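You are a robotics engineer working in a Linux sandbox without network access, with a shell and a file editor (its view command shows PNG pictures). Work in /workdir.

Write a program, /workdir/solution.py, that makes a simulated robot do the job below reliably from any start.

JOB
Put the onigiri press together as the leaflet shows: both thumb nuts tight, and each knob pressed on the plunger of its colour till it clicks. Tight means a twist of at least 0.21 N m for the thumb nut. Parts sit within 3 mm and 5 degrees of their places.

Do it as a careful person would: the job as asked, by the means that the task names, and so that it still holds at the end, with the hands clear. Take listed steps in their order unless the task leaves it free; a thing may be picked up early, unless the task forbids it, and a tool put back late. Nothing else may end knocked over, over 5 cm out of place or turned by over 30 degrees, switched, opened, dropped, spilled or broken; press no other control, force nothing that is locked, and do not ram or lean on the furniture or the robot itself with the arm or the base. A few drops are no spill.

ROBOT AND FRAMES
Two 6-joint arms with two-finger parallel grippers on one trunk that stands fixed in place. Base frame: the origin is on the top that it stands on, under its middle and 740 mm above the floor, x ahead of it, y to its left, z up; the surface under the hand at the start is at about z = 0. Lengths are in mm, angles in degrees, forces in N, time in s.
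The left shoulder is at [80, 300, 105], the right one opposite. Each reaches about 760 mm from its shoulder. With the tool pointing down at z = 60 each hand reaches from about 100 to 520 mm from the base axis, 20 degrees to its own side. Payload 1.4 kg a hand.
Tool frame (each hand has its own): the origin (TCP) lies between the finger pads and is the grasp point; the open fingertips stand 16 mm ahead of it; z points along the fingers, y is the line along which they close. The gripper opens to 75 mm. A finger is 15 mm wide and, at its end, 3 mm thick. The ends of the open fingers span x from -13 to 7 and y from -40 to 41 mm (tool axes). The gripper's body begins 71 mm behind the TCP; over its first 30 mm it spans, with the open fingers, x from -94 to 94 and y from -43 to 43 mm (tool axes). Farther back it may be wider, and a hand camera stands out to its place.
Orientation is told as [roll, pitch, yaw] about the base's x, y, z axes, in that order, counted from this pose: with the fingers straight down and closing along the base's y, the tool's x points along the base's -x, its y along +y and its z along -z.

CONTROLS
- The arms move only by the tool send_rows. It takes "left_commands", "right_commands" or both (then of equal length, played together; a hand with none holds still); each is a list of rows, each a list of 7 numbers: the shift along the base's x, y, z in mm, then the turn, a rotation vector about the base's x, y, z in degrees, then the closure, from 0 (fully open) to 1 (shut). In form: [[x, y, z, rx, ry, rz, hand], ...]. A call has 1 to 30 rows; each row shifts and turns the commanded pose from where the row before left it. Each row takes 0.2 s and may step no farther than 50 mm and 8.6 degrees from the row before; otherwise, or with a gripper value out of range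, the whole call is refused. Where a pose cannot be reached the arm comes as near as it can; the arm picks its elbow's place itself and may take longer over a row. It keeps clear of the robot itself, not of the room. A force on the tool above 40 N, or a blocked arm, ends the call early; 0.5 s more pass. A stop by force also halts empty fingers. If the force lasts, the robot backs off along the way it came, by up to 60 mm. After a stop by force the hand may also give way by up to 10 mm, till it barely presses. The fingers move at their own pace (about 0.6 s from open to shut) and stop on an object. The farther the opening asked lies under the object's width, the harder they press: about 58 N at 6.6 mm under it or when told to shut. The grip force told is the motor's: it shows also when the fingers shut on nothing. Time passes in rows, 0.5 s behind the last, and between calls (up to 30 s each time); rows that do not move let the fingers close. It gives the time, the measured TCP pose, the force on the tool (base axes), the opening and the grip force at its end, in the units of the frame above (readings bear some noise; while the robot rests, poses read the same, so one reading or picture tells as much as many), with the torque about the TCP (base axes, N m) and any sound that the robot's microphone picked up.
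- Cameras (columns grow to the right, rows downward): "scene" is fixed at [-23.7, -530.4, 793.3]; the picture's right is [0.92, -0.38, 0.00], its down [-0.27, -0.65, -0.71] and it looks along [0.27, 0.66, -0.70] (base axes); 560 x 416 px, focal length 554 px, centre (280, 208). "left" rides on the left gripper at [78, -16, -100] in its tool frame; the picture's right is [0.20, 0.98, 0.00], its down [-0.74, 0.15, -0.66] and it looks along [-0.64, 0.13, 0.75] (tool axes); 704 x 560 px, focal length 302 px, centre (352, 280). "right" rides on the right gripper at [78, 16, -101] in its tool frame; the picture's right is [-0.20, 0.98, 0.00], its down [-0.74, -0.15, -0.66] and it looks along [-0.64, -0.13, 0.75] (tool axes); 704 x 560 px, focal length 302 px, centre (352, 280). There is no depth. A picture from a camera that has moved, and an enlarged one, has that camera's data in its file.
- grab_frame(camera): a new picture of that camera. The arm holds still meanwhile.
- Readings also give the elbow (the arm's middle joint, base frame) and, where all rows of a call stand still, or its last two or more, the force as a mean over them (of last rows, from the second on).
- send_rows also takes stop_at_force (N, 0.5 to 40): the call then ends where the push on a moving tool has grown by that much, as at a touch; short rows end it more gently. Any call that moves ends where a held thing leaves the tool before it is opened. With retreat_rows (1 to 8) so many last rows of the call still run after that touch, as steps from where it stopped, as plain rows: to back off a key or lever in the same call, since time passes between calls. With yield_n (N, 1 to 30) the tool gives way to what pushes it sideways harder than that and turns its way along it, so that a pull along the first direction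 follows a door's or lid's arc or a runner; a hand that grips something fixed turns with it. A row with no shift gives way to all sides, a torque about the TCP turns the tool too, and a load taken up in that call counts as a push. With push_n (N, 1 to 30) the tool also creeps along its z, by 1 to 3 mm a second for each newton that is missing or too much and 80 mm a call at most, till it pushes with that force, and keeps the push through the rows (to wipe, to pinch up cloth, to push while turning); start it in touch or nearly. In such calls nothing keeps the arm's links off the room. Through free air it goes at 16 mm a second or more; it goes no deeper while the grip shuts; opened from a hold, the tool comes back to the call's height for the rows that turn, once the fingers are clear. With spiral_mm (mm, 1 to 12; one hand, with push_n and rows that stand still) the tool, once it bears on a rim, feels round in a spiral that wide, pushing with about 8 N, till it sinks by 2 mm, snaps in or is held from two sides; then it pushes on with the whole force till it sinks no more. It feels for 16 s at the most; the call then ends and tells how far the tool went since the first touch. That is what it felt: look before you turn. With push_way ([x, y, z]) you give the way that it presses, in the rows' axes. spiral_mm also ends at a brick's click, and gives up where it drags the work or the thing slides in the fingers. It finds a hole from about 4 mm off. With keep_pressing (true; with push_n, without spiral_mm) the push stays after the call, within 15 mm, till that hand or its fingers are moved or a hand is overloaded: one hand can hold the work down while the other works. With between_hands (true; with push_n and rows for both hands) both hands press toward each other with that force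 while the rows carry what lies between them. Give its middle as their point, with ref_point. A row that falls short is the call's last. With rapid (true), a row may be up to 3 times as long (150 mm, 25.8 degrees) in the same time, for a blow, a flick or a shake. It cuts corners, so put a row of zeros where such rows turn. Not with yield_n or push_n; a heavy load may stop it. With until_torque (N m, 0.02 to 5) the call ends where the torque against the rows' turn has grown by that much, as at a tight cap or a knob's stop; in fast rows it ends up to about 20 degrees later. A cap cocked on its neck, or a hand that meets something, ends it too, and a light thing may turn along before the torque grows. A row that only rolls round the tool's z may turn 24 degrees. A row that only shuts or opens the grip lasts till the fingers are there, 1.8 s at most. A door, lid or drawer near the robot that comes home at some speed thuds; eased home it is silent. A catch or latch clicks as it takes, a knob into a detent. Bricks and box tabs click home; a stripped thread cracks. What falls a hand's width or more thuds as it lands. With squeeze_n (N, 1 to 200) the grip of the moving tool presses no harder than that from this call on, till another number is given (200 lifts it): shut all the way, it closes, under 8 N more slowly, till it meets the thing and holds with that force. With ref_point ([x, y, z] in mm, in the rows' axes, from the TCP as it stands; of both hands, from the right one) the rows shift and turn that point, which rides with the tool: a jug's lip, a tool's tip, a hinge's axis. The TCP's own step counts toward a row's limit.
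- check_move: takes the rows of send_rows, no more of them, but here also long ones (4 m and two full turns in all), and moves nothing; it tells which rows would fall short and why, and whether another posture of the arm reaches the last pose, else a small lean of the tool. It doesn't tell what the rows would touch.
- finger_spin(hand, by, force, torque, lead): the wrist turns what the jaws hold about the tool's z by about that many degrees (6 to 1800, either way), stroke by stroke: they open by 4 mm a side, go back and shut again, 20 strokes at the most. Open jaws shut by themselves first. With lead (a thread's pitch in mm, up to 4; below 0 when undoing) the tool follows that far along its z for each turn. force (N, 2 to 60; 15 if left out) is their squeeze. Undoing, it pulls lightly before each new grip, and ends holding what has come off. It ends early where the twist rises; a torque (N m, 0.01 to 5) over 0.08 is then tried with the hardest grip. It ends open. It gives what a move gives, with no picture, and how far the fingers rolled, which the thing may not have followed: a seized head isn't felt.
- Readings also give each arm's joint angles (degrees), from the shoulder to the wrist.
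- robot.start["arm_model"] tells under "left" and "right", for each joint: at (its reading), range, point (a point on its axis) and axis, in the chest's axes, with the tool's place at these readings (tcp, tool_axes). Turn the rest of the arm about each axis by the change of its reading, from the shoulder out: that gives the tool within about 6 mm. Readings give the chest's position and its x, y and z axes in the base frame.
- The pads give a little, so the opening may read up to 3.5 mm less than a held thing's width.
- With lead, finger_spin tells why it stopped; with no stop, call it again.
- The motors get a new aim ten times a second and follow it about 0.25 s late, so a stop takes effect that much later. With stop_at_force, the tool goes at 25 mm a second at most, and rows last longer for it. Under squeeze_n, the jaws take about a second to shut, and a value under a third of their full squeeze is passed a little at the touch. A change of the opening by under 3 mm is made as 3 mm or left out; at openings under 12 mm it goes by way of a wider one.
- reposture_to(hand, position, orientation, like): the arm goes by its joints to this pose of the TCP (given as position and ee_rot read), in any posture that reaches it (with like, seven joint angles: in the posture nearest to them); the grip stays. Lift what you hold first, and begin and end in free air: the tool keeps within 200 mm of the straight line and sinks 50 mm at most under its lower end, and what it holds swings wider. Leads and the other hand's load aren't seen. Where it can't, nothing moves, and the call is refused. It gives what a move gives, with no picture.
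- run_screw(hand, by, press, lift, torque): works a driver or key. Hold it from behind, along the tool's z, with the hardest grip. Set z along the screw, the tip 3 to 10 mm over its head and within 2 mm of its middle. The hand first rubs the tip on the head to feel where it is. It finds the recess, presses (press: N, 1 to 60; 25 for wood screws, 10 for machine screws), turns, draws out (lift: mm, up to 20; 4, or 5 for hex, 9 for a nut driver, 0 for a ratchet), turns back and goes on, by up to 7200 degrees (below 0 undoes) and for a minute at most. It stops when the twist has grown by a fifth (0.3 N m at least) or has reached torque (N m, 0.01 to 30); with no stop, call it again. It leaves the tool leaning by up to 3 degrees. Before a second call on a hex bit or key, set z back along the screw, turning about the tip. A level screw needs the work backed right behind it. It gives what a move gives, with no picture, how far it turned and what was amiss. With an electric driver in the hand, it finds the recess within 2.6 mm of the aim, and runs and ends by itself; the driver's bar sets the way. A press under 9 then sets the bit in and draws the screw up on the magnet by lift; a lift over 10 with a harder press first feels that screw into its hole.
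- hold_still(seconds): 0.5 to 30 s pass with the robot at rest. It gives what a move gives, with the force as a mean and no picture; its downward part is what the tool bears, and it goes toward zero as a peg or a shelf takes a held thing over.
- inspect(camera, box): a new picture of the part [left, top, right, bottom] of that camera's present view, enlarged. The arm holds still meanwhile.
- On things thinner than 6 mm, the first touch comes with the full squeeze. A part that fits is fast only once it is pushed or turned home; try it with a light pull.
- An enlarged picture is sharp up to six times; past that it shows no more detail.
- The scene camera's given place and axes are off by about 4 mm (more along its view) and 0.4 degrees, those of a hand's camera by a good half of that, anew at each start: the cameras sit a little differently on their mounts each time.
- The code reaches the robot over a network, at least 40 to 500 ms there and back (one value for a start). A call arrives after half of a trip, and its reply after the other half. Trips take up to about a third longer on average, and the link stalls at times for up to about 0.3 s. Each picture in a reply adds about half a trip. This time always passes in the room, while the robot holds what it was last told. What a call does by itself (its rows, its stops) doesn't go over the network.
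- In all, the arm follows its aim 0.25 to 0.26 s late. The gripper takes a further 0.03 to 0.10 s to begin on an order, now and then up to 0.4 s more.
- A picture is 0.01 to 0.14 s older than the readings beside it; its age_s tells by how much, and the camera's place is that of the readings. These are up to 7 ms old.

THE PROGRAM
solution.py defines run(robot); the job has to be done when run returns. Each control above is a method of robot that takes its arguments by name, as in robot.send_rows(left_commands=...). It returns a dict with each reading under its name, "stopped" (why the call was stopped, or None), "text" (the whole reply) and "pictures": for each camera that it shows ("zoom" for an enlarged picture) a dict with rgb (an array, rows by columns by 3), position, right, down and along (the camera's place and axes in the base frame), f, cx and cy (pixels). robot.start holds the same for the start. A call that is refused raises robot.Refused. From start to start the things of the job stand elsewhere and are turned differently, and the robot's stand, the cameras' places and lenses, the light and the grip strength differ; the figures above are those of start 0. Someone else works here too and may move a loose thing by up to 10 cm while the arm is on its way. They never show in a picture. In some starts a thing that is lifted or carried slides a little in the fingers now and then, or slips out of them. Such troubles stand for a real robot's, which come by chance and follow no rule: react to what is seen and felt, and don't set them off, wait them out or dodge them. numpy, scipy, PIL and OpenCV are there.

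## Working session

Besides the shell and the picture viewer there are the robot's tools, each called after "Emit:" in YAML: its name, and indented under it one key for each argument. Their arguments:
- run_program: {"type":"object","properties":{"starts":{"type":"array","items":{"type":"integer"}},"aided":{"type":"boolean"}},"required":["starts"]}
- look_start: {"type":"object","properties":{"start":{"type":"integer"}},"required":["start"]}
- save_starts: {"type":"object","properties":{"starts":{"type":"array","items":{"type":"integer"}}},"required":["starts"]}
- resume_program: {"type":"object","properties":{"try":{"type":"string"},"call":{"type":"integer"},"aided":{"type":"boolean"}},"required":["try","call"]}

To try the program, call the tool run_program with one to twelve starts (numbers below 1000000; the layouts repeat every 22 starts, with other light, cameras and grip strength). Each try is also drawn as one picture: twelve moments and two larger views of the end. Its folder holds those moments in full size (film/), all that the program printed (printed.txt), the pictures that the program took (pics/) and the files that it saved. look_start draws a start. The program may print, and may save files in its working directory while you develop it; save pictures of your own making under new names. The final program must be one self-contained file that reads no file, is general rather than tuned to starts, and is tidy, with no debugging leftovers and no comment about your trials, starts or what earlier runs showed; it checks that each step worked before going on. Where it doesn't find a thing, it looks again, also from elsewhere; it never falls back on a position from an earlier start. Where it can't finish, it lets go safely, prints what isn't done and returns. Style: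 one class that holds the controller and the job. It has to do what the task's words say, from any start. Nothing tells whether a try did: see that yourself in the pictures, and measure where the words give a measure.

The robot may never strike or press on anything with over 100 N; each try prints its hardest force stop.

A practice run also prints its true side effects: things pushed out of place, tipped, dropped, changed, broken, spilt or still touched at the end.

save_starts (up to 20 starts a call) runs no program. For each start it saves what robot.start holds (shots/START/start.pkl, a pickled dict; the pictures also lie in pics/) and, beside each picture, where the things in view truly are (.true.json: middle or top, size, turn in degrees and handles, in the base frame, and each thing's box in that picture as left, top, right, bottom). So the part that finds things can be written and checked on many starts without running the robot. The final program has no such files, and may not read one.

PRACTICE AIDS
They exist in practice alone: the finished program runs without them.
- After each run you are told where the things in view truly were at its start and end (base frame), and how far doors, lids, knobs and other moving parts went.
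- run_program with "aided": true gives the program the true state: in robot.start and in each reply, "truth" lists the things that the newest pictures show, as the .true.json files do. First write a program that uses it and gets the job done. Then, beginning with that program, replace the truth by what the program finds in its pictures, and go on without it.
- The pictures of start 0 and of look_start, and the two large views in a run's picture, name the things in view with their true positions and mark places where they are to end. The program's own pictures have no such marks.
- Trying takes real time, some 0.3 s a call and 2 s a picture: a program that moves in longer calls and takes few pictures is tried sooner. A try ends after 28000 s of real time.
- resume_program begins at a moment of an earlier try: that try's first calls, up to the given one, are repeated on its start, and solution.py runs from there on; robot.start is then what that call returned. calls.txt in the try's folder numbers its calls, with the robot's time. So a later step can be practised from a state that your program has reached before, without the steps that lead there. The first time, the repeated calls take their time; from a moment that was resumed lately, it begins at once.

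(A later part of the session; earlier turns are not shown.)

```bash
cd /workdir; cat s/g_motion.py s/h_fallen.py
```

```text
    # ------------------------------------------------------------ planning

    def held(self):
        return next((part for part in self.parts.values() if part.parent is self.tool), None)

    def margins(self, joints):
        """How far each posture lies inside the joints' limits; below 0 it is out of reach."""
        return np.minimum(joints - self.limits[:, 0], self.limits[:, 1] - joints).min(-1)

    def balls(self, opening=None):
        """The outline of the gripper with what it holds, in the tool's axes."""
        balls, part = gripper_balls(self.reply['left_opening'] if opening is None else opening), self.held()
        if part:
            load = part_balls(part)
            balls = np.r_[balls, np.c_[place(part.pose, load[:, :3]), load[:, 3]]]
        return balls

    def distances(self, points, ignore=()):
        """How far each point (..., 3) lies from the things in the room, the table aside."""
        slant = np.radians(LEAFLET_LEAN)
        distances = (self.leaflet - points[..., 0]) * np.cos(slant) + points[..., 2] * np.sin(slant)
        near = (points[..., 0] < 190) | (points[..., 1] < -130)
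        x, y, z = self.reply['right_position']
        robot = np.r_[ROBOT_BLOCKS, [block(x, y, z - 20, 450, 50, (80, 10))]]
        distances[near] = np.minimum(distances[near], block_distances(points[near], robot))
        for part in self.parts.values():
            if part.pose is None or part.parent is self.tool or any(part is other for other in ignore):
                continue
            local = place(inverse(self.where(part)), points)
            near = (abs(local - part.middle) < abs(part.corners - part.middle).max(0) + 70).all(-1)
            distances[near] = np.minimum(distances[near], block_distances(local[near], part.blocks))
        return distances

    def clearances(self, poses, balls, ignore=()):
        """For each tool pose, how far the balls and the wrist stay from the things in the room."""
        wrist, radii = wrist_balls(np.asarray(poses))
        points = np.concatenate([spread_out(poses, balls[:, :3]), wrist], 1)
        return (self.distances(points, ignore) - np.r_[balls[:, 3], radii]).min(1)

    def raised(self, pose, height, balls, spare=18):
        """A posture above the pose with all balls over that height, leaning outward if it must."""
        outward = unit((pose[:3, 3] - ARM_FOOT) * [1, 1, 0])
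        changes = sorted(product(range(-24, 64, 4), (0, -30, 30, 60, 100, -70, -120)), key=lambda pair: np.abs(pair).sum())
        options = np.array([frame(pose[:3, 3] + slide * outward, frame(turn=tilt * np.cross(outward, UP))[:3, :3] @ pose[:3, :3])
                            for tilt, slide in changes])
        options[:, 2, 3] += np.maximum(height - lowest(options, balls), 0)
        joints = motor_angles(options, self.errors)
        reachable = np.flatnonzero(self.margins(joints) > 1.5)
        for batch in np.array_split(reachable, [4, 20]):
            fine = (elbow_room(options[batch]) > spare - 10) & (self.clearances(options[batch], balls) > spare + 1)
            if fine.any():
                return joints[batch[fine.argmax()]]
        return None

    def leg(self, start, end):
        """Close postures from one to the other: straight up or down if one is over the other."""
        first, last = true_poses(np.array([start, end]), self.errors)
        if length((last - first)[:2, 3]) < 35 and abs(end[5] - start[5]) < 30:
            path = motor_angles([first] + straight(first, last, 6, 1.5), self.errors)
            if self.margins(path).min() > 0:
                return path
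        return np.linspace(start, end, int(abs(end - start).max() / 1.5) + 2)

    def route(self, start, goal):
        """Postures from one to the other that pass over all that stands on the table."""
        balls = self.balls()
        ends = true_poses(np.array([start, goal]), self.errors)
        end_room, end_height = self.clearances(ends, balls), lowest(ends, balls)
        for spare, height in product((24, 16, 9, 4), (0, 105, 135, 165, 200, 240)):
            corners = [start, *[self.raised(end, height, balls, spare) for end in ends if height], goal]
            if any(corner is None for corner in corners):
                continue
            path = np.concatenate([self.leg(a, b) for a, b in zip(corners, corners[1:])])
            poses = true_poses(path, self.errors)
            room, above = self.clearances(poses, balls), lowest(poses, balls)
            sideways = length((poses[:, None, :2, 3] - ends[:, :2, 3]))
            turned = abs(path[:, None, 5] - [start[5], goal[5]])
            away = np.maximum(sideways + turned / 2 - 15, 0)
            need_room = np.minimum(spare, (np.minimum(end_room - 3, 18) + (0.1 + spare / 100) * away).min(1))
            climb = min(spare / 12, 0.8) * np.maximum(away - 25, 0)
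            need_height = np.minimum(98, (end_height - 3 + climb).min(1))
            if (room > need_room).all() and (above > need_height).all() and self.allowed(path):
                return path
        return None

    def detour(self, start, goal):
        """The same by way of a high posture, well away from the robot's own body."""
        for swing, roll in product((start[0], goal[0]), (start[5], goal[5], 0)):
            between = np.r_[swing, PARKED[1:5], roll]
            first = self.route(start, between)
            second = None if first is None else self.route(between, goal)
            if second is not None:
                return np.concatenate([first, second])
        raise Trouble('no free way for the arm')

    def allowed(self, path, opening=None):
        """Whether the robot, which keeps well clear of itself, would go through these postures."""
        poses = tool_poses(path[np.unique(np.linspace(0, len(path) - 1, 24, dtype=int))])
        if elbow_room(poses).min() > 45:
            return True
        if opening and abs(opening - self.reply['left_opening']) > 3:
            self.open_to(opening)
        lead = tool_poses(np.linspace(self.tool.joints, path[0], 5)[1:-1])
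        reply = self.robot.check_move(left_commands=rows_through([self.command, *lead, *poses], self.closure))
        short = re.search(r'short: row ([\d, ]+)', reply['text'])
        return not short or max(map(int, re.findall(r'\d+', short[1]))) <= len(lead)

    # ------------------------------------------------------------ moving

    def take(self, reply):
        """Takes in the readings of a reply."""
        self.reply = reply
        self.halt = reply['stopped'] or ('out of reach' if 'out of reach' in reply['text'] else None)
        self.snapped |= any(word in str(reply.get('heard')) for word in ('snap', 'click'))
        self.follow(read_pose(reply))

    def send(self, readings, **options):
        """Commands these poses, one a row or more. Gives False if the robot stopped early."""
        readings = [pose for start, end in zip([self.command, *readings], readings)
                    for pose in straight(start, end, 48, 25 if options.get('rapid') else 8.5)]
        rows = rows_through([self.command, *readings], self.closure)
        for first in range(0, len(rows), 30):
            self.take(self.robot.send_rows(left_commands=rows[first:first + 30], **options))
            if self.halt:
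                self.command = self.tool.reading
                return False
            self.command = readings[min(first + 29, len(rows) - 1)]
        return True

    def move(self, readings, **options):
        """The same for a move through free air, which nothing should stop."""
        if not self.send(readings, **options):
            raise Trouble('the arm was stopped: %s' % self.halt)

    def rows_along(self, path, shift=32, turn=7.5):
        """Poses a row apart along a dense path of postures, with a gentle start and end."""
        poses = np.concatenate([[self.command], tool_poses(path)[1:]])
        steps = [gap(a, b) for a, b in zip(poses, poses[1:])]
        progress = np.r_[0, np.cumsum([max(length(step[:3]) / shift, length(step[3:]) / turn, 1e-6) for step in steps])]
        count = int(progress[-1] + 2)
        paces = np.r_[0.5, np.ones(count - 2), 0.5]
        rows = []
        for mark in np.cumsum(paces) / paces.sum() * progress[-1]:
            i = min(np.searchsorted(progress, mark), len(steps)) - 1
            rows.append(poses[i] @ twisted(steps[i] * (mark - progress[i]) / (progress[i + 1] - progress[i])))
        return rows

    def travel(self, goal):
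        """Goes to a posture through free air."""
        if self.margins(goal) < 0:
            raise Trouble('a pose is out of reach')
        for _ in range(3):
            path = self.route(self.tool.joints, goal)
            if self.send(self.rows_along(self.detour(self.tool.joints, goal) if path is None else path)):
                return self.come_to_rest()
            if self.reply['stopped']:
                break
        raise Trouble('the arm was stopped: %s' % self.halt)

    def come_to_rest(self):
        """Waits for an arm that trails far behind, and allows for the lag that it keeps."""
        for _ in range(3):
            lag = gap(self.tool.reading, self.command)
            self.said('lag', lag)
            if length(lag[:3]) < 12 and length(lag[3:]) < 4:
                self.command = self.command @ twisted(-0.25 * lag)
                return
            self.move([self.command] * 2)
        self.command = self.tool.reading
        raise Trouble('the arm is held back')

    def readings_for(self, poses):
        joints = motor_angles(poses, self.errors)
        if self.margins(joints).min() < -0.5:
            raise Trouble('a pose is out of reach')
        return tool_poses(joints)

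    def glide(self, goal, shift=12, **options):
        """Moves the tool straight to a true pose. Gives False if it was stopped."""
        return self.send(straight(self.command, self.readings_for([goal])[0], shift), **options)

    def settle(self, goal, tolerance=0.5):
        """Brings the tool onto a true pose close by, against the friction of its joints."""
        for _ in range(5):
            reading = self.readings_for([goal])[0]
            miss = gap(self.tool.reading, reading)
            if length(miss[:3]) < tolerance and length(miss[3:]) < 1.5 * tolerance:
                return
            if not self.send(straight(self.command, self.command @ twisted(0.8 * miss))):
                return

    def open_to(self, opening):
        self.closure = closure_for(opening)
        self.send([self.command] * 2)

    # ------------------------------------------------------------ looking

    def look(self, *parts, points=()):
        """Takes a picture, enlarged to these parts or points if any are given, and learns from it."""
        box, points = None, np.vstack([np.reshape(points, (-1, 3)), *map(self.outline_of, parts)])
        if len(points):
            points = place(inverse(self.where(self.camera)), points)
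            spots = np.clip(pixels(self.lens, points[points[:, 2] > 20]), 0, self.frame_size)
            low, high = (spots.min(0), spots.max(0)) if len(spots) else (0, self.frame_size)
            size = np.clip(((high - low + 50) / self.frame_size).max(), 0.3, 1) * self.frame_size
            corner = np.clip((low + high - size) / 2, 0, self.frame_size - size)
            if size[0] < 0.85 * self.frame_size[0]:
                box = [int(value) for value in (*corner, *(corner + size))]
        reply = self.robot.inspect(camera='left', box=box) if box else self.robot.grab_frame(camera='left')
        self.view, self.pictures = make_view(reply['pictures']['zoom' if box else 'left']), self.pictures + 1
        self.follow(self.view.read @ inverse(self.mount))
        fits = self.track(self.view)
        self.detect(self.view)
        return fits

    def outline_of(self, part):
        return place(self.where(part), part.corners)

    def face(self, part):
        """Goes to a new posture from which the camera has a close view of the part."""
        self.view_points(self.outline_of(part)[::len(part.corners) // 8], close=True)

    def in_view(self, joints, points):
        """For each posture and point, how well the camera would see it, from 0 to 1."""
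        cameras = true_poses(joints, self.errors) @ self.camera.pose
        rays = points - cameras[:, None, :3, 3]
        seen = rays @ cameras[:, :3, :3]
        covered = silhouette(self.lens, place(inverse(self.camera.pose), gripper_faces(self.reply['left_opening'])))
        if self.held():
            covered |= silhouette(self.lens, place(self.where(self.held(), self.camera), self.held().mesh.faces))
        room = cv2.distanceTransform(np.pad(1 - covered[1:-1, 1:-1], 1), cv2.DIST_L2, 3)
        room[420:] = 0
        spots = np.int32(np.clip(pixels(self.lens, seen), 0, self.frame_size - 1))
        free = room[spots[..., 1], spots[..., 0]] * seen[..., 2] / self.lens.f
        steep = -unit(rays)[..., 2]
        behind = np.min([block_distances(points - share * rays, ROBOT_BLOCKS) for share in (0.15, 0.3, 0.5)], 0)
        return (np.clip((free - 10) / 45, 0, 1) * np.clip((steep - 0.35) / 0.4, 0, 1)
                * np.clip((620 - length(rays)) / 220, 0, 1) * (behind > 10)), length(rays)

    def view_points(self, points, weights=None, close=False):
        """Goes to a posture from which the camera sees many of the points, and not the last one again."""
        random = np.random.default_rng(len(self.visited))
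        joints = random.uniform([-115, -50, 15, 30, 50, -110], [115, 60, 135, 86, 130, 110], (5000, 6))
        joints[:, 3] = np.minimum(random.uniform(150, 195, len(joints)) - joints[:, 1:3].sum(1), 85)
        joints = joints[(self.margins(joints) > 2) & (joints[:, 1:4].sum(1) > 145)]
        balls = self.balls()
        poses = true_poses(joints, self.errors)
        joints = joints[(lowest(poses, balls) > 112) & (elbow_room(poses) > 5)]
        worth, distance = self.in_view(joints, points)
        worth = worth * (np.clip(1.3 - distance / 700, 0, 1) if close else 1)
        worth = np.average(worth, 1, weights)
        effort = abs((joints - self.tool.joints) * [1.5, 1, 1, 1, 1, 0.7]).max(1)
        worth = worth * (1 - effort / 500)
        eyes = (true_poses(joints, self.errors) @ self.camera.pose)[:, :3, 3]
        for earlier in self.visited[-3:]:
            worth *= 1 - (0.65 if close else 0.3) * np.clip(1 - length(eyes - earlier) / 130, 0, 1)
        for best in np.argsort(-worth)[:40]:
            room = self.clearances(true_poses(joints[[best]], self.errors), balls)[0]
            if room > 25 and self.route(self.tool.joints, joints[best]) is not None:
                self.visited.append(eyes[best])
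                return self.travel(joints[best])
        raise Trouble('no place to look from')

    def survey(self, wanted):
        """Looks round until the wanted parts are found, first where they seem or were last seen to be."""
        grid = table_grid()
        unseen, checked = np.ones(len(grid)), {}
        for _ in range(24):
            missing = [part for part in wanted if not part.sure]
            if not missing:
                return True
            hinted = [part for part in missing if part.pose is not None and checked.get(part.name, 0) < 2]
            if hinted:
                part = min(hinted, key=lambda part: length((self.where(part) - self.where(self.tool))[:2, 3]))
                checked[part.name] = checked.get(part.name, 0) + 1
                part.score *= 0.5
                self.face(part)
            else:
                likely = np.ones(len(grid))
                if self.base.pose is not None:
                    likely += 4 * (abs(grid[:, 1] - self.base.pose[1, 3] + 40) < 300) * (grid[:, 0] < self.leaflet)
                self.view_points(grid, unseen * likely)
            self.look()
            if hinted and not part.sure:
                self.look(part)
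            unseen *= 1 - 0.9 * self.in_view(self.tool.joints[None], grid)[0][0] ** 2
            self.place_leaflet()
        return all(part.sure for part in wanted)

    def place_leaflet(self):
        """The leaflet stands behind all the parts."""
        if self.bar.sure and not self.held():
            farthest = max(self.outline_of(part)[:, 0].max() for part in self.known())
            self.reached = max(self.reached, farthest)
            self.leaflet = self.reached + 14

    def find(self, part):
        """Makes sure where the part is: standing on the table or else lying anyhow."""
        if not part.sure and (part.fallen or not self.survey([part])) and not self.find_fallen(part):
            raise Trouble('the %s is not to be found' % part.name)

    def snapshot(self, part, points=()):
        """A view with its true pose, and how much each pixel speaks for or against each of the part's paints."""
        self.look(points=points)
        view, gripper = self.view, place(inverse(self.camera.pose), gripper_faces(self.reply['left_opening']))
        view.pose = self.where(self.camera)
        faces = np.concatenate([place(self.where(other, self.camera), other.mesh.faces) for other in self.known()])
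        paints = np.concatenate([other.mesh.paint for other in self.known()])
        view.cover, covered = np.concatenate([gripper, faces]), silhouette(view, faces) > 0
        robot = np.concatenate([gripper, place(inverse(view.pose), ROBOT_FEET)])
        cells, view.evidence = colour_bins(cv2.GaussianBlur(view.rgb, (0, 0), 0.8)), []
        usual = colour_chances(np.bincount(cells.ravel(), minlength=np.prod(COLOUR_CELLS)))
        for paint in np.unique(part.mesh.paint):
            own = colour_chances(self.colours[paint])
            evidence = np.float32((own - 2 * usual - 1e-4) / (own + 2 * usual + 1e-4))[cells]
            evidence[covered] = np.maximum(evidence[covered], 0)
            alike = silhouette(view, np.concatenate([robot, faces[paints == paint]]))
            evidence[cv2.dilate(alike, np.ones((7, 7))) > 0] = 0
            view.evidence.append(np.pad(cv2.GaussianBlur(evidence, (0, 0), 1.5)[1:-1, 1:-1], 1))
        view.evidence, view.cache = np.array(view.evidence), {}
        return view

    def likeliest_spot(self, part, views, grid, weights):
        """The point near the grid's points that shows the part's colours best in all the views, and how well."""
        near = list(product(range(-18, 19, 9), range(-18, 19, 9), range(-9, 100, 9)))
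        spots, total = (grid[:, None] + near).reshape(-1, 3), 0
        for view in views:
            seen = place(inverse(view.pose), spots)
            blurred = cv2.GaussianBlur(view.evidence.max(0), (0, 0), view.f / 60)
            column, row = np.int32(np.clip(pixels(view, seen), 0, np.array(blurred.shape[::-1]) - 1)).T
            total += blurred[row, column] * in_picture(view, seen)
        worth = total * np.repeat(weights, len(near)) - spots[:, 2] / 1000
        worth[spots[:, 0] > self.leaflet + 60] = -1
        return spots[worth.argmax()], total[worth.argmax()]

    def find_fallen(self, part):
        """Looks round for the part's colours, first where it was lost, and examines where they show."""
        grid, views = table_grid(), []
        lost, reach = (self.base, 400) if part.pose is None else (part, 130)
        likely, unseen = 1 / (1 + (length(grid - self.where(lost)[:3, 3]) / reach) ** 2), np.ones(len(grid))
        part.fallen, part.pose, part.parent, part.score, tried = True, None, None, 0, []
        for _ in range(16):
            self.view_points(grid, unseen * likely ** 2)
            views.append(self.snapshot(part))
            unseen *= 1 - 0.7 * self.in_view(self.tool.joints[None], grid)[0][0] ** 2
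            spot, support = self.likeliest_spot(part, views[-6:], grid, likely ** 0.25)
            if part.pose is not None and all(length((part.pose[:3, 3] - other)[:2]) > 30 for other in tried):
                spot, support = place(part.pose, part.middle), 1
            self.said('spot', part.name, spot, support)
            if support > 0.5:
                if self.examine(part, spot, views[-6:], max(0.65 - len(views) / 100, 0.55)):
                    return True
                tried.append(spot)
                likely[length((grid - spot)[:, :2]) < 50] *= 0.01
            part.pose, part.score = None, 0
        return False

    def examine(self, part, spot, views, needed):
        """Works out from three sides how the part lies near the spot. Tells if it is there."""
        size, close = length(part.corners - part.middle).max(), []
        box = np.array(list(product((-1, 1), (-1, 1), (-0.3, 0.3))))
        for _ in range(3):
            self.view_points(spot + 0.6 * size * box, close=True)
            close.append(self.snapshot(part, spot + (1.2 * size + 25) * box))
            around = np.array([(*spot[:2] + step, 15) for step in product((-45, 0, 45), repeat=2)])
            spot, _ = self.likeliest_spot(part, views + close, around, np.ones(len(around)))
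        self.dump(part, spot, views, close)  # DEV
        pose, quality = self.best_pose(part, spot, close)
        self.said('examined', part.name, six(pose), lean(pose), quality)
        if quality < needed:
            return False
        if part.kind == 'bar' and lean(pose) > 90:
            pose = pose @ frame(2 * part.middle, (180, 0, 0))
        part.fallen = lean(pose) > 6 or pose[2, 3] > 4
        self.assume(part, None, pose if part.fallen else settled(pose), 3 * (np.ones(6) if part.fallen else ON_TABLE))
        part.sure = True
        self.look(part)
        self.face(part)
        self.look(part)
        if part.sure and self.near_place(part):
            self.attach(part, self.base, 0 * ON_TABLE)
        return part.sure

    def best_pose(self, part, spot, views):
        """The pose near the spot, either way up, that fits the views' colours and edges best."""
        guesses = likely_poses(views, part, spot) + [part.pose] * (part.pose is not None)
        if part.kind in ('ring', 'nut', 'knob'):
            guesses += [pose @ frame(2 * part.middle, (0, 180, 0)) for pose in guesses]
        fits = [fit_views(views, part, pose) for pose in guesses]
        for _ in range(2):
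            fits += [fit_views(views, part, pose, (3, 2, 1, 0.5, 0.2))
                     for pose, quality in sorted(fits, key=lambda fit: -fit[1])[:3] if quality < 0.82]
        middles = np.array([pose for pose, _ in fits]) @ frame(part.middle)
        colours = colour_scores(views, surface_points(part), middles)
        worth = [quality + colour / 3 + 0.02 * (lean(pose) < 6) for (pose, quality), colour in zip(fits, colours)]
        pose, quality = fits[np.argmax(worth)]
        return pose, quality + min(colours[np.argmax(worth)] - 0.1, 0) / 3
```

```bash
cd /workdir; cat s/h_handle.py
```

```text
    # ------------------------------------------------------------ choosing a grip

    def strain(self, poses):
        """A cost for each true tool pose that grows toward the joints' limits; infinite beyond."""
        joints = motor_angles(poses, self.errors)
        margins = self.margins(joints)
        return np.where(margins > (0.6 if self.held() else 2.5), np.exp(-np.maximum(margins, 0) / 5) + abs(joints[:, 5]) / 900, np.inf)

    def stroke_costs(self, poses, rise):
        """The cost of moving the tool between each pose (..., 4, 4) and the one that far above it."""
        costs = np.full(poses.shape[:-2], np.inf)
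        downward = poses[..., 2, 2] < -0.5
        if downward.any():
            low = poses[downward]
            costs[downward] = self.strain(low) + self.strain(flat(z=rise) @ low) + 3 * (1 + low[:, 2, 2])
        return costs

    def seat_costs(self, part, holds):
        """For each of the part's seats and each pose of the tool on the part, the cost of fitting it."""
        poses = np.array(self.seats(part))[:, None] @ holds
        too_slanted = (poses[..., 2, 2] > -0.8) & (part.kind == 'knob')
        return np.where(too_slanted, np.inf, self.stroke_costs(poses, ENTRIES[part.kind] + 12))

    def backed_off(self, poses, part, spare=14):
        """The tool poses drawn back along the fingers, till these stand clear over the part."""
        poses = np.array(poses)
        top = self.outline_of(part)[:, 2].max()
        tips = poses[..., 2, 3] + 16 * poses[..., 2, 2]
        back = np.maximum(top + spare - tips, 0) / np.minimum(poses[..., 2, 2], -0.5)
        poses[..., :3, 3] += poses[..., :3, 2] * back[..., None]
        return poses

    def hovers_over(self, picks, part):
        """The same, turned about the fingers' closing line where the arm can't reach them otherwise."""
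        turns = np.array([0, 10, -10, 20, -20])
        options = np.array([self.backed_off(picks @ frame(turn=(0, turn, 0)), part) for turn in turns])
        costs = np.array([self.strain(poses) for poses in options]) + abs(turns[:, None]) / 8
        return options[costs.argmin(0), np.arange(len(picks))], costs.min(0)

    def gripper_room(self, poses, opening, part):
        """For each pose, how far the empty gripper stays from the table and from all things but this part."""
        balls = gripper_balls(opening)
        room = np.minimum(self.clearances(poses, balls, [part]), lowest(poses, balls[balls[:, 3] > 0]))
        return np.where(lowest(poses, balls) > 0.5, room, -1)

    def room_along(self, start, end, opening, part):
        return self.gripper_room([start] + straight(start, end, 15), opening, part).min()

    def put_room(self, part, pose, width):
        """The room for lowering the part till the tool has this pose, and for letting go."""
        return self.room_along(flat(z=ENTRIES[part.kind] + 12) @ pose, pose, width + 8, part) + 2

    def detour_costs(self, part, ways):
        """The cost of grips that can't seat the part but stand it up, lay it on its side, or only move it."""
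        stands = abs(ways.tilt) < 78 if part.kind == 'plunger' else abs(ways.tilt - 7) < 58
        return np.select([stands, abs(ways.tilt - 7) < 146], [9, 16], 23) + abs(ways.tilt) / 40

    def choose_grip(self, part):
        """The easiest grip that takes the part, if possible one that can also fit it."""
        ways = grips(part)
        ways = chosen(ways, np.isfinite(self.stroke_costs(self.where(part) @ ways.pose, 8)))
        picks = self.where(part) @ ways.pose
        if not len(picks):
            return None
        hovers, hover_costs = self.hovers_over(picks, part)
        costs = (np.r_[self.seat_costs(part, ways.pose), self.detour_costs(part, ways)[None]] + ways.cost
                 + self.stroke_costs(picks, 8) + hover_costs
                 + np.maximum(10 - np.minimum(elbow_room(picks), elbow_room(hovers)), 0) / 6)
        seats, best, approaches = self.seats(part), None, {}
        for goal, i in zip(*np.unravel_index(np.argsort(costs, axis=None), costs.shape)):
            if costs[goal, i] >= (best.cost if best else np.inf):
                break
            way = chosen(ways, i)
            if i not in approaches:
                approaches[i] = self.approach(part, way, hovers[i], picks[i])
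            opening, squeeze = approaches[i]
            if goal < len(seats) and costs[goal, i] + squeeze < (best.cost if best else np.inf):
                room = self.put_room(part, seats[goal] @ way.pose, way.width)
                squeeze = max(squeeze, (14 - room) / 5) if room > 4 else np.inf
            if costs[goal, i] + squeeze < (best.cost if best else np.inf):
                stroke = [hovers[i], picks[i] @ frame((0, 0, 1.5)), flat(z=8) @ picks[i]]
                if self.allowed(motor_angles(stroke, self.errors), opening):
                    best = Record(way=way, hover=inverse(self.where(part)) @ hovers[i], opening=opening,
                                  cost=costs[goal, i] + squeeze)
                else:
                    approaches[i] = opening, np.inf
        return best

    def approach(self, part, way, hover, pose):
        """The best opening for coming down on the part, and a cost for the lack of room."""
        balls = gripper_balls(way.width + 6)
        if (block_distances(place(way.pose, balls[:, :3]), part.blocks) - balls[:, 3]).min() < 1:
            return 0, np.inf
        best = 0, np.inf
        for wider, cost in ((6, 1.5), (12, 0.4), (24, 0)):
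            opening = min(way.width + wider, 75)
            room = self.room_along(hover, pose, opening, part)
            if room < 0.5:
                break
            cost += max(14 - room, 0) / 5 + max(4 - room, 0)
            best = min(best, (opening, cost), key=lambda option: option[1])
        return best

    def choose_seat(self, part):
        """Which of its seats the gripped part can be lowered onto, if any."""
        hold, seats = inverse(part.pose), self.seats(part)
        costs = self.seat_costs(part, hold[None])[:, 0]
        for i in np.flatnonzero(np.isfinite(costs)):
            room = self.put_room(part, flat(z=2.5) @ seats[i] @ hold, self.width)
            costs[i] += max(14 - room, 0) / 5 if room > 2.5 else np.inf
        return costs.argmin() if np.isfinite(costs.min()) else None

    def free_spots(self, part):
        """Some roomy spots on the table, in easy reach and within the area where the parts lay."""
        spots = np.array([(x, y, 5) for x in range(120, 540, 15) for y in range(-200, 760, 15)
                          if cv2.pointPolygonTest(self.work_area, (x, y), True) > -5], float)
        room = self.distances(spots, [part])
        worth = np.minimum(room, 70) - abs(length(spots - ARM_FOOT) - 290) / 10
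        found = []
        for spot in spots[np.argsort(-worth)]:
            if len(found) < 10 and all(length(spot - other) > 45 for other in found):
                found.append(spot * [1, 1, 0])
        return np.array(found)

    def choose_rest(self, part):
        """A pose on the table for the gripped part, as upright as the grip allows and handy for the next."""
        ways = grips(part)
        ways = chosen(ways, (ways.tilt % 10 == 0) & (ways.cost < 1.5))
        fitting = self.seat_costs(part, ways.pose)
        for i in np.flatnonzero(np.isfinite(fitting.min(0))):
            pose = self.seats(part)[fitting[:, i].argmin()] @ ways.pose[i]
            fitting[:, i] += 0 if self.gripper_room([pose], ways.width[i] + 8, part)[0] > 4 else np.inf
        onward = np.minimum(fitting.min(0), self.detour_costs(part, ways)) + ways.cost
        balls, outline, options = gripper_balls(self.width + 12), part_balls(part), []
        for tilt in range(-54, 56, 3):
            tool = frame(turn=(0, -tilt, 0)) @ frame(turn=DOWN)
            tool[:3, 3] = -place(tool @ part.pose, part.middle) * [1, 1, 0] - UP * lowest([tool @ part.pose], outline)
            slant = lean(tool @ part.pose)
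            if lowest([tool], balls[balls[:, 3] > 0]) > 3 and lowest([tool], balls) > -2.5:
                options += [(abs(slant - rest) / 6 + (tilt / 35) ** 2 + rest / 4, tool)
                            for rest, leeway in ((0, 24), (LYING.get(part.kind, np.inf), 15), (180, 22))
                            if abs(slant - rest) < leeway]
        if not options:
            return part.came_from
        tool = min(options, key=lambda option: option[0])[1]
        puts = np.array([flat(*spot, yaw) @ tool for spot in self.free_spots(part) for yaw in range(0, 360, 15)])
        costs = self.stroke_costs(puts, 15)
        for i in np.flatnonzero(np.isfinite(costs)):
            room = min(self.gripper_room(flat(z=3.5) @ puts[[i]], self.width + 24, part)[0],
                       self.distances(place(puts[i] @ part.pose, outline[:, :3]), [part]).min() - 6)
            inside = min(cv2.pointPolygonTest(self.work_area, tuple(point[:2]), True)
                         for point in place(puts[i] @ part.pose, outline[::5, :3]))
            costs[i] += max(25 - room, 0) / 5 + max(20 - elbow_room(puts[[i]])[0], 0) + max(-inside, 0)
            costs[i] += 0 if room > 3 and inside > -20 else np.inf
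        for i in np.argsort(costs)[:60]:
            if np.isfinite(costs[i]):
                picks = settled(puts[i] @ part.pose) @ ways.pose
                clear = lowest(picks, balls[balls[:, 3] > 0][::3]) > 3
                costs[i] += np.min(self.stroke_costs(picks[clear], 25) + onward[clear], initial=40) - 50
        return puts[costs.argmin()] @ part.pose if np.isfinite(costs.min()) else part.came_from

    # ------------------------------------------------------------ picking

    def pick(self, part):
        """Finds the part and grips it. Gives False if there is no room or reach for that."""
        for _ in range(8):
            self.find(part)
            plan, planned_at = self.choose_grip(part), self.where(part)
            if plan is None:
                return False
            self.said('plan', part.name, plan.way.tilt, plan.opening, plan.cost)

            def unmoved():
                shift = gap(planned_at, self.where(part))
                return part.sure and length(shift[:3]) < 6 and length(shift[3:6 if part.period else 5]) < 8

            def grip_pose():
                return self.where(part) @ plan.way.pose

            def hover_pose():
                return self.where(part) @ plan.hover

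            self.closure = closure_for(plan.opening)
            above = self.raised(hover_pose(), 105, self.balls(plan.opening))
            if above is not None:
                self.travel(above)
                self.look()
            if not unmoved():
                continue
            self.travel(motor_angles([hover_pose()], self.errors)[0])
            if part.name not in self.look(part) and part.name not in self.look():
                self.lose(part)
            if not unmoved() or self.room_along(self.where(self.tool), grip_pose(), plan.opening, part) < -1:
                continue
            if plan.opening < plan.way.width + 20:
                self.settle(self.backed_off(hover_pose() @ frame((0, 0, 9)), part, 5))
                self.look(part)
            if self.glide(grip_pose(), stop_at_force=14) or length(gap(self.where(self.tool), grip_pose())[:3]) < 3:
                self.settle(grip_pose(), 0.9)
                if self.grip(part, plan.way):
                    self.lift(25)
                    self.check_hold()
                    self.look(part)
                    self.said('hold', gap(inverse(plan.way.pose), part.pose))
                    return True
            self.open_to(plan.opening)
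            self.glide(hover_pose())
            self.lose(part)
        raise Trouble('the %s could not be gripped' % part.name)

    def make_room(self, part):
        """Moves the nearest loose part away from one that can't be gripped."""
        def apart(other):
            return block_distances(place(inverse(self.where(part)), self.outline_of(other)), part.blocks).min()

        loose = [other for other in self.known() if other.parent is None and other.name not in (part.name, 'base')]
        for other in sorted(loose, key=apart):
            if apart(other) < 70 and self.pick(other):
                return self.put_down(other)
        self.lose(part)
        raise Trouble('there is no way to grip the %s' % part.name)

    def grip(self, part, way):
        """Shuts the fingers on the part, which squares it between the pads."""
        self.open_to(0)
        self.said('grip', part.name, self.reply['left_opening'], way.width)
        if abs(self.reply['left_opening'] - way.width + 1) > 4:
            return False
        part.came_from = self.where(part)
        self.attach(part, self.tool, (0.4, 3, 0.4, 2, 0.7, 3))
        self.constrain(part, self.tool, inverse(way.pose), [0, 16, 0, 6, 0, 6 * way.square], way.jaws)
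        self.width, part.sure = self.reply['left_opening'], True
        return True

    def holding(self):
        return self.reply['left_opening'] > max(self.width - 9, 4)

    def check_hold(self):
        if not self.holding():
            raise Trouble('the %s slipped out of the fingers' % self.held().name)

    def lose(self, part):
        """Takes the part to be missing. Unless it stood on the table, it may now lie anyhow."""
        pose = self.where(part)
        part.fallen = part.fallen or lean(pose) > 3 or pose[2, 3] > 4
        self.assume(part, None, flat(*pose[:2, 3], yaw=heading(pose)), 5 * ON_TABLE)
        part.sure, part.score = False, 0

    # ------------------------------------------------------------ placing

    def lift(self, height):
        """Raises the tool straight up by the height, or as far as it can go."""
        start = self.where(self.tool)
        poses = [flat(z=z) @ start for z in np.arange(1, height + 1)]
        reach = np.cumprod(self.margins(motor_angles(poses, self.errors)) > 0.7).sum()
        if reach:
            self.glide(poses[reach - 1], 8)

    def carry(self, part, pose):
        """Brings the gripped part to some way over this pose."""
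        joints = motor_angles([flat(z=z) @ pose @ inverse(part.pose) for z in (10, 14, 18, 22)], self.errors)
        self.travel(joints[max(np.cumprod(self.margins(joints) > 1).sum() - 1, 0)])
        self.check_hold()

    def line_up(self, part, target, height, tolerance=0.6):
        """Holds the part this high over the pose that target() gives, by pictures of both."""
        before = self.pictures
        for attempt in range(6):
            self.settle(flat(z=height) @ target() @ inverse(part.pose), tolerance)
            self.check_hold()
            self.look(part, *self.under(part))
            if attempt and part.seen <= before and part.doubts < 2 and not self.regain(part):
                part.doubts += 1
                raise Trouble('the %s does not lie right in the fingers' % part.name)
            miss = gap(flat(z=height) @ target(), self.where(part))
            self.said('line_up', part.name, height, miss, 'hand', six(part.pose))
            if part.seen > before and length(miss[:2]) < 1.3 * tolerance and length(miss[3:]) < 2 * tolerance:
                return
        if length(miss[:2]) > 2.5 or length(miss[3:]) > 3.5:
            raise Trouble('the %s cannot be lined up' % part.name)

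    def regain(self, part):
        """Looks for a part that has shifted far between the pads. Tells if it is seen again."""
        hold, best = part.pose, Record(quality=0.55)
        for turn, slide in product(range(-45, 46, 15), (0, 6)):
            part.pose = frame((0, 0, slide), (0, turn, 0)) @ hold
            fit = self.measure(self.view, part, self.slacks(part)[1])
            if fit and fit.good and fit.quality > best.quality:
                best = fit
        part.pose = hold
        if best.quality > 0.55:
            self.assume(part, self.tool, self.camera.pose @ best.pose, self.slacks(part)[0])
        return part.name in self.look(part)

    def lower(self, part, target, radii=(0, 2.5, 4, 0)):
        """Lowers the part onto the target pose and feels round where it catches. Tells if it got there."""
        goal = self.readings_for([flat(z=-3) @ target() @ inverse(part.pose)])[0]
        goal = frame((self.command - self.tool.reading)[:3, 3] * [1, 1, 0]) @ goal
        for radius in radii:
            if radius:
                caught = flat(z=self.tool.reading[2, 3] - goal[2, 3] - 6) @ goal
                self.send([frame(caught[:3, 3] + [*polar(radius, angle), 0],
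                                 flat(yaw=radius / 3 * np.sin(np.radians(2.5 * angle)))[:3, :3] @ goal[:3, :3])
                           for angle in range(0, 721, 45)])
                self.check_hold()
            self.send(straight(self.command, goal, 4), stop_at_force=10)
            self.check_hold()
            miss = (self.where(part) - target())[2, 3]
            self.said('lowered', gap(target(), self.where(part)), self.reply['left_contact_force'], self.reply['stopped'])
            if miss < 2.2:
                return True
        return False

    def release(self, part, parent, wider=12):
        """Takes the push off the part and opens the fingers a little."""
        self.attach(part, parent, (0.7, 0.7, 0.7, 1, 1, 1.5))
        push = gap(self.tool.reading, self.command)
        if length(push[:3]) > 4 or length(push[3:]) > 2:
            self.send(straight(self.command, self.tool.reading))
        self.open_to(min(self.width + wider, 75))

    def withdraw(self, part):
        self.lift(max(self.outline_of(part)[:, 2].max() + 28 - self.where(self.tool)[2, 3], 10))

    def put_down(self, part):
        """Sets the gripped part on a free spot of the table."""
        rest = self.choose_rest(part)
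        self.said('put_down', part.name, six(rest), lean(rest))
        self.carry(part, flat(z=2) @ rest)
        self.look()
        self.settle(flat(z=6) @ rest @ inverse(part.pose), 1.5)
        self.lower(part, lambda: rest, [0])
        self.release(part, None)
        self.assume(part, None, settled(part.pose), 3 * ON_TABLE)
        self.withdraw(part)
        part.fallen = lean(part.pose) > 45 or part.fallen and part.kind == 'ring'
        fit = self.look(part).get(part.name)
        if part.fallen or not (fit and fit.good):
            part.fallen = True
            self.lose(part)
```

```bash
cd /workdir; cat s/i_job.py s/y_run.py s/z_dev.py
```

```text
    # ------------------------------------------------------------ where the parts belong

    def seat(self, part):
        """Where the part comes to rest when it is let down in its place, before any pressing or turning."""
        if part.kind == 'plate':
            return self.where(self.base) @ flat(z=SLAB_TOP)
        if part.kind == 'bar':
            return self.where(self.base) @ flat(z=SHOULDER)
        if part.kind == 'nut':
            side = -1 if part.name.startswith('first') else 1
            return self.where(self.base) @ flat(side * POST, 0, THREAD_TOP - NUT_LEAD_IN)
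        stud = self.where(self.plate) @ flat(PITCH * (list(COLOURS).index(part.shape) - 1))
        if part.kind == 'ring':
            return stud @ flat(z=PLATE_TOP)
        below = self.where(self.under(part)[0], None)
        if part.kind == 'plunger':
            return stud @ flat(*place(inverse(stud), below[:3, 3])[:2], STUD_TOP)
        return stud @ flat(*place(inverse(stud) @ below, STEM_TOP * UP)[:2], STUD_TOP + STEM_TOP - KNOB_BORE)

    def under(self, part):
        """The part that it goes on or into, if that is small enough to be pictured with it."""
        name = {'ring': 'mould plate', 'plunger': '%s ring' % part.shape, 'knob': '%s plunger' % part.shape}
        return [self.parts[name[part.kind]]] if part.kind in name else []

    def seats(self, part):
        return [self.seat(part) @ flat(yaw=turn) for turn in range(0, 360, part.period or 15)]

    def misplacement(self, part):
        """How far the part is from its place, as a twist."""
        seat = self.seat(part)
        if part.kind == 'nut' and part.fast:
            seat = seat @ flat(z=SHOULDER + BAR_TOP - THREAD_TOP + NUT_LEAD_IN)
        turn = heading(inverse(seat) @ self.where(part))
        if part.period and part.kind != 'nut':
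            turn = part.period * round(turn / part.period)
        return gap(seat @ flat(yaw=turn), self.where(part))

    def nearest_seat(self, part):
        """The part's place in the base's axes, turned as it is nearest to the part."""
        return self.where(part, self.base) @ inverse(twisted(self.misplacement(part)))

    def near_place(self, part):
        miss = self.misplacement(part)
        return length(miss[:2]) < 3 and abs(miss[2]) < 3 and length(miss[3:5]) < 4 and abs(miss[5]) < 5.5

    def in_place(self, part):
        return part.parent is self.base and self.near_place(part) and part.absence < 0.8

    def confirm(self, part):
        """Looks at a part on the press, from elsewhere if need be, and tells if it is in place."""
        seen = part.name in self.look(part, *self.under(part))
        for _ in range(3):
            if seen and self.in_place(part):
                break
            self.face(part)
            seen |= part.name in self.look(part, *self.under(part))
        self.said('confirm', part.name, seen, self.misplacement(part))
        if not seen and not part.fast:
            self.check_press()
            self.lose(part)
        if not self.in_place(part):
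            return False
        if part.kind in ('plate', 'ring', 'plunger', 'bar'):
            self.loosen(part, [0, 0, 1, 1, 1, 0])
            self.constrain(part, self.base, self.nearest_seat(part), [0, 0, 25, 25, 25, 0])
        return True

    # ------------------------------------------------------------ the steps

    def fit(self, part):
        """Takes a part from where it lies and lets it down in its place, or sets it down for a better grip."""
        if self.held() is not part and not self.pick(part):
            return self.make_room(part)
        entry, seat = ENTRIES[part.kind], self.choose_seat(part)
        if seat is None:
            return self.put_down(part)

        def target():
            return self.seats(part)[seat]

        above = self.raised(flat(z=entry + 22) @ target() @ inverse(part.pose), THREAD_TOP + 10, self.balls())
        if above is not None:
            self.travel(above)
        if not self.shows_press(self.look()):
            self.check_press()
        self.carry(part, flat(z=entry) @ target())
        if not self.shows_press(self.look()):
            self.check_press()
            self.carry(part, flat(z=entry) @ target())
            self.look()
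        self.snapped = False
        for _ in range(3):
            self.line_up(part, target, entry + 3)
            if self.next_step() is not part:
                raise Trouble('the %s is in doubt' % self.next_step().name)
            if self.lower(part, target):
                break
            self.glide(flat(z=entry + 4) @ target() @ inverse(part.pose), 6)
            self.look()
        else:
            raise Trouble('the %s does not go into its place' % part.name)
        if part.kind == 'knob':
            self.press_home(part)
        self.release(part, self.base)
        self.withdraw(part)
        self.confirm(part)

    def shows_press(self, names):
        return any(part.name in names for part in self.known() if self.base is part or self.base is part.parent)

    def check_press(self):
        """Makes sure from elsewhere that the press still stands where it was."""
        for _ in range(3):
            self.face(self.base)
            if self.shows_press(self.look()):
                return
        self.base.sure, self.base.score = False, 0
        raise Trouble('the press is not where it was')

    def press_home(self, knob):
        """Presses the gripped knob straight down, ever harder, till it clicks."""
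        upright = self.where(knob) @ inverse(knob.pose)
        joints, trim = motor_angles([upright], self.errors)[0], np.zeros(6)

        def pressing(force):
            return tool_poses(joints[None] + yielding(joints, knob.pose[:3, 3], -force) + trim)[0]

        force = 0
        while not self.snapped and self.reply['left_contact_force'][2] < 36 and force < 60:
            force += 3
            pushed = self.send(straight(self.command, pressing(force), 3))
            self.said('press', force, self.reply['left_contact_force'], self.reply['left_torque'], gap(upright, self.where(self.tool)), self.tool.joints - joints, joint_angles(self.command[None])[0] - self.tool.joints)
            if not pushed:
                break
            level = flat(z=self.where(self.tool)[2, 3] - upright[2, 3]) @ upright
            trim += 0.5 * (motor_angles([level], self.errors)[0] - self.tool.joints)
        knob.fast = self.snapped
        trim[:] = 0
        self.send(straight(self.command, pressing(0), 5))

    def choose_sweep(self, nut):
        """The grip that turns the nut farthest in one stroke, with the nut's first and last angle."""
        seat, angles, best = self.seat(nut), np.arange(0, 720, 5), None
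        turned = np.array([seat @ flat(yaw=angle) for angle in angles])
        ways = grips(nut)
        for way in [chosen(ways, np.argmax(ways.square & (ways.tilt == tilt))) for tilt in range(-35, 40, 5)]:
            high, low = flat(z=6) @ turned @ way.pose, flat(z=-10) @ turned @ way.pose
            free = np.all([self.margins(motor_angles(poses, self.errors)) > 3.5 for poses in (high, low)], 0)
            free[free] = self.clearances(flat(z=10) @ low[free], gripper_balls(48), [nut, self.base, self.bar]) > 7
            edges = np.flatnonzero(np.diff(np.r_[0, free, 0])).reshape(-1, 2)
            for first, after in edges:
                span = angles[after - 1] - angles[first] - 5
                worth = min(span // 45 * 45, 180) - 3 * abs(way.tilt)
                if span >= 45 and (best is None or worth > best.worth):
                    spare = (span - min(span // 45 * 45, 180)) / 2
                    best = Record(way=way, first=angles[after - 1] - spare, last=angles[first] + 5 + spare, worth=worth)
        if best is None:
            raise Trouble('the %s cannot be turned there' % nut.name)
        return best

    def tighten(self, nut):
        """Screws the nut down, stroke by stroke about its own axis, till the twist is well over the mark."""
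        sweep, turned = self.choose_sweep(nut), 0
        self.said('sweep', sweep.way.tilt, sweep.first, sweep.last)

        def angle():
            """The nut's angle, counted for the flats on which a stroke would begin."""
            return sweep.first + 4 - (sweep.first + 4 - heading(inverse(self.seat(nut)) @ self.where(nut))) % 45

        def arc_of(start, end, rise, hold):
            axis = self.seat(nut)
            height = (inverse(axis) @ self.where(nut))[2, 3] + rise
            angles = np.linspace(start, end, int(abs(end - start) / 16) + 2)
            return list(self.readings_for([axis @ flat(z=height, yaw=turn) @ hold for turn in angles]))

        self.closure, now = closure_for(48), angle()
        start = self.seat(nut) @ flat(z=self.misplacement(nut)[2] + 1.5, yaw=now) @ sweep.way.pose
        above = self.raised(start, self.outline_of(nut)[:, 2].max() + 14, self.balls(48), 0)
        if above is None:
            raise Trouble('there is no room over the %s' % nut.name)
        self.travel(above)
        self.look(nut)
        self.glide(start)
        while not nut.fast:
            if turned > 9 * 360:
                raise Trouble('the %s does not come tight' % nut.name)
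            self.move(arc_of(now, angle(), 1.5, sweep.way.pose), rapid=True)
            self.look(nut)
            now = angle()
            nut.pose = nut.pose @ flat(yaw=now - heading(inverse(self.seat(nut)) @ self.where(nut)))
            self.settle(flat(z=1.5) @ self.where(nut) @ sweep.way.pose, 2)
            if not self.grip(nut, sweep.way):
                raise Trouble('the %s could not be gripped' % nut.name)
            aim, hold = sweep.last, inverse(nut.pose)

            def reached():
                return now + 90 - (now + 90 - heading(inverse(self.seat(nut)) @ self.where(nut))) % 360

            if not self.send(arc_of(now, aim, -3, hold)[1:], until_torque=0.3, rapid=True):
                aim = reached()
                while not nut.fast and aim > sweep.last:
                    aim -= 4
                    self.send(arc_of(aim, aim, -3, hold) * 2)
                    self.said('twist', aim, reached(), self.reply['left_torque'], self.reply['left_contact_force'])
                    nut.fast = self.reply['left_torque'][2] > TIGHT and reached() - aim > 3.5
            self.said('stroke', now, reached(), (inverse(self.seat(nut)) @ self.where(nut))[:3, 3], self.reply['left_torque'], self.reply['left_contact_force'])
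            turned, now = turned + now - reached(), reached()
            self.release(nut, self.base, 20)
        self.withdraw(nut)
        if not self.confirm(nut):
            nut.fast = False
            raise Trouble('the %s has jammed above the bar' % nut.name)

    # ------------------------------------------------------------ the job

    def park_right_arm(self):
        """Draws the right hand up and back, out of the left arm's way."""
        poses = [read_pose(self.reply, 'right')]
        for goal in (frame((370, -297, 150), DOWN), flat(260, -420, 160, -30) @ frame(turn=DOWN)):
            poses += straight(poses[-1], goal, 30, 7)
        self.take(self.robot.send_rows(right_commands=rows_through(poses, 0.0)))

    def done(self, part):
        return part.fast if part.kind in ('nut', 'knob') else self.in_place(part)

    def steps(self):
        """The parts in the leaflet's order."""
        return [part for kind in ENTRIES for part in self.parts.values() if part.kind == kind]

    def covering(self, part):
        """The later parts that already sit on this one."""
        later = list(ENTRIES)[list(ENTRIES).index(part.kind) + 1:] if part.kind != 'nut' else []
        return [other for other in self.steps() if other.kind in later and other.parent is self.base
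                and (part.shape == other.shape or None in (part.shape, other.shape))]

    def next_step(self):
        """The first part that is not done and can still be got at."""
        return next((part for part in self.steps()
                     if not self.done(part) and not any(other.fast for other in self.covering(part))), None)

    def recover(self, keep):
        """After a mishap: gets the hand clear. What it still holds is kept or put down."""
        part = self.held()
        if part:
            self.open_to(0)
            miss = self.misplacement(part)
        if part and not self.holding() and length(miss[:2]) < 15:
            self.assume(part, self.base, self.nearest_seat(part), np.full(6, 2))
            part.absence = 1
        elif part and not self.holding():
            self.lose(part)
        if not self.held():
            self.open_to(max(self.reply['left_opening'], 44))
            self.lift(40)
        elif part.fast or part.kind == 'nut' and miss[2] < 2 and length(miss[:2]) < 4:
            self.release(part, self.base)
            self.withdraw(part)
        else:
            self.lift(ENTRIES[part.kind] + 10)
            self.look(part)
            if not keep:
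                self.put_down(part)

    def begin(self):
        """Finds the parts. The right arm makes way if they lie near it."""
        self.lift(25)
        self.look()
        if not self.survey([self.base]):
            raise Trouble('the base is not to be found')
        if self.where(self.base)[1, 3] - self.reply['right_position'][1] < 600:
            self.park_right_arm()
        self.survey(list(self.parts.values()))
        self.work_area = cv2.convexHull(np.float32(np.vstack(list(map(self.outline_of, self.known())))[:, :2]))

    def step(self, part):
        """Does the next thing that this part needs; with no part left, looks the press over."""
        if not self.survey([self.base]):
            raise Trouble('the base is not to be found')
        if self.base.absence > 0.8:
            self.check_press()
        if part and part.parent is self.base and not self.in_place(part) and self.confirm(part):
            return
        if self.held() and self.held() is not part:
            self.put_down(self.held())
        if part is None:
            for _ in range(3):
                self.face(self.bar)
                self.look()
        elif self.covering(part):
            if self.pick(self.covering(part)[-1]):
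                self.put_down(self.held())
        elif part.kind == 'nut' and self.in_place(part):
            self.tighten(part)
        else:
            self.fit(part)

    def assemble(self):
        """Works through the steps, and tries each again after a mishap."""
        tries, mishaps, looked_over = Counter(), 0, False
        while self.next_step() or not looked_over:
            part = self.next_step()
            tries[part and part.name] += 1
            if max(tries.values()) > 10:
                return
            try:
                if mishaps:
                    self.recover(keep=mishaps < 2)
                self.step(part)
                mishaps, looked_over = 0, part is None
                self.finished(part)  # DEV
            except (Trouble, self.robot.Refused) as trouble:
                print('Trying again, as %s.' % trouble)
                self.mishap(trouble)  # DEV
                mishaps += 1

    def leave(self):
        """Lets go of what is held and takes the hand clear of everything."""
        try:
            if self.held():
                self.recover(keep=False)
            self.lift(30)
            self.travel(PARKED)
        except (Trouble, self.robot.Refused):
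            if self.held():
                self.send(straight(self.command, flat(z=-300) @ self.command), stop_at_force=8)
                self.release(self.held(), None)
            self.lift(100)

    def work(self):
        try:
            self.begin()
            self.assemble()
        except (Trouble, self.robot.Refused) as trouble:
            print('Giving up, as %s.' % trouble)
        self.leave()
        undone = [part.name for part in self.steps() if not self.done(part)]
        print('Not done: %s.' % ', '.join(undone) if undone else 'The press is put together.')


def run(robot):
    PressAssembler(robot).work()

# ---------------------------------------------------------------- DEV ONLY
import time, pickle, os, traceback
np.set_printoptions(precision=2, suppress=True, linewidth=200)
class Spy:
    def __init__(s, robot): s.r = robot; s.start = robot.start; s.Refused = robot.Refused; s.n = 0; s.t = 0; s.last = None
    def __getattr__(s, name):
        def call(**k):
            s.n += 1; r = getattr(s.r, name)(**k); s.t = r.get('time_s', s.t); s.last = r
            if r.get('truth'): s.truth = r['truth']
            if name not in ('grab_frame', 'inspect'):
                t = r['text']; extra = [l for l in t.splitlines() if not l.startswith(('left_', 'right_', 'time_s', 'chest', 'left joints', 'right joints'))]
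                if (extra or r.get('stopped')) and name != 'check_move': LOG('   <', name, r.get('stopped'), ' | '.join(l for l in extra if not l.startswith('stopped'))[:300])
            return r
        return call
T0 = time.time(); LOGF = open('log.txt', 'w'); SPY = []
def LOG(*a):
    print(f'[{SPY[0].n} t{SPY[0].t:.0f}]' if SPY else '', *a, file=LOGF, flush=True)
def six(T): return np.r_[T[:3, 3], rotation_vector(T[:3, :3])]
class Dev(PressAssembler):
    npic = 0
    def __init__(s, robot):
        SPY.append(Spy(robot)); s.notes = []; super().__init__(SPY[0])
    def note(s, view, part, fit, contrast=None):
        if fit is not None: s.notes.append((part, fit, contrast))
    def look(s, *a, **k):
        s.notes = []; t0 = time.process_time(); fits = super().look(*a, **k)
        if s.view is not None:
            im = s.view.rgb[..., ::-1].copy()
            for part, fit, contrast in s.notes:
                if contrast is None or fit.good:
                    for (u, v), e in zip(pixels(s.view, place(fit.pose, fit.points)), fit.errors):
                        cv2.circle(im, (int(u * 8 - 4), int(v * 8 - 4)), 7, ((255, 0, 0) if fit.fair else (0, 0, 255)) if abs(e) < 1.2 else (0, 0, 0), -1, cv2.LINE_AA, 3)
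            cv2.imwrite(f'fit{SPY[0].n:04d}.jpg', im)
        LOG(f'  look x{(s.view.f if s.view else 0) / s.lens.f:.1f} {time.process_time() - t0:.1f}s', '; '.join(
            f"{''.join(w[:3] for w in p.name.split())}{'' if c is None else '?'}{'' if f.good else '~' if f.fair else '!'} q{f.quality:.2f} v{f.share:.1f}" + (f' s{f.surprise:.0f}' if getattr(f, 'surprise', 0) > 6 else '') + (f' c{f.colour:.1f}' if f.colour < .6 else '')
            for p, f, c in s.notes if (c is None and f.share > .25) or f.good))
        return fits
    def state(s):
        for p in s.parts.values():
            if p.pose is not None: LOG('    ', p.name, 'sure' if p.sure else 'hint', six(s.where(p)))
        LOG('    errors', s.errors, 'cam', gap(s.mount, s.camera.pose))
    def mishap(s, t):
        LOG('MISHAP', repr(t), '|', ' < '.join(f'{f.name}:{f.lineno}' for f in traceback.extract_tb(t.__traceback__)[::-1]))
    def finished(s, part):
        if part and s.done(part): LOG('DONE', part.name, 'wall', round(time.time() - T0)); s.checkpoint(part.name.replace(' ', '_'))
    def dump(s, part, spot, views, close):
        pickle.dump(dict(part=part.name, spot=spot, close=[{**vars(v), 'cache': {}} for v in close], views=[{**vars(v), 'cache': {}, 'evidence': np.float16(v.evidence)} for v in views], truth=vars(SPY[0]).get('truth')), open('examine%d.pkl' % SPY[0].n, 'wb'))
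    def said(s, *w): LOG(*[round(float(x), 2) if isinstance(x, (float, np.floating)) else x for x in w])
    def checkpoint(s, name):
        LOG('CHECKPOINT', name, 'call', SPY[0].n)
        pickle.dump((SPY[0].n, {k: v for k, v in vars(s).items() if k not in ('robot', 'notes', 'view')}), open(name + '.pkl', 'wb'))
    @classmethod
    def restore(cls, robot, path):
        s = cls.__new__(cls); SPY.append(Spy(robot)); SPY[0].n, d = pickle.load(open('/workdir/runs/' + path + '.pkl', 'rb'))
        vars(s).update(d); s.robot = SPY[0]; s.notes = []
        for p in s.parts.values(): vars(p).setdefault('fast', False); vars(p).setdefault('absence', 0); vars(p).setdefault('doubts', 0)
        vars(s).setdefault('snapped', False); vars(s).setdefault('halt', None); vars(s).setdefault('work_area', np.float32([[100,0],[500,0],[500,400],[100,400]]))
        return s
```

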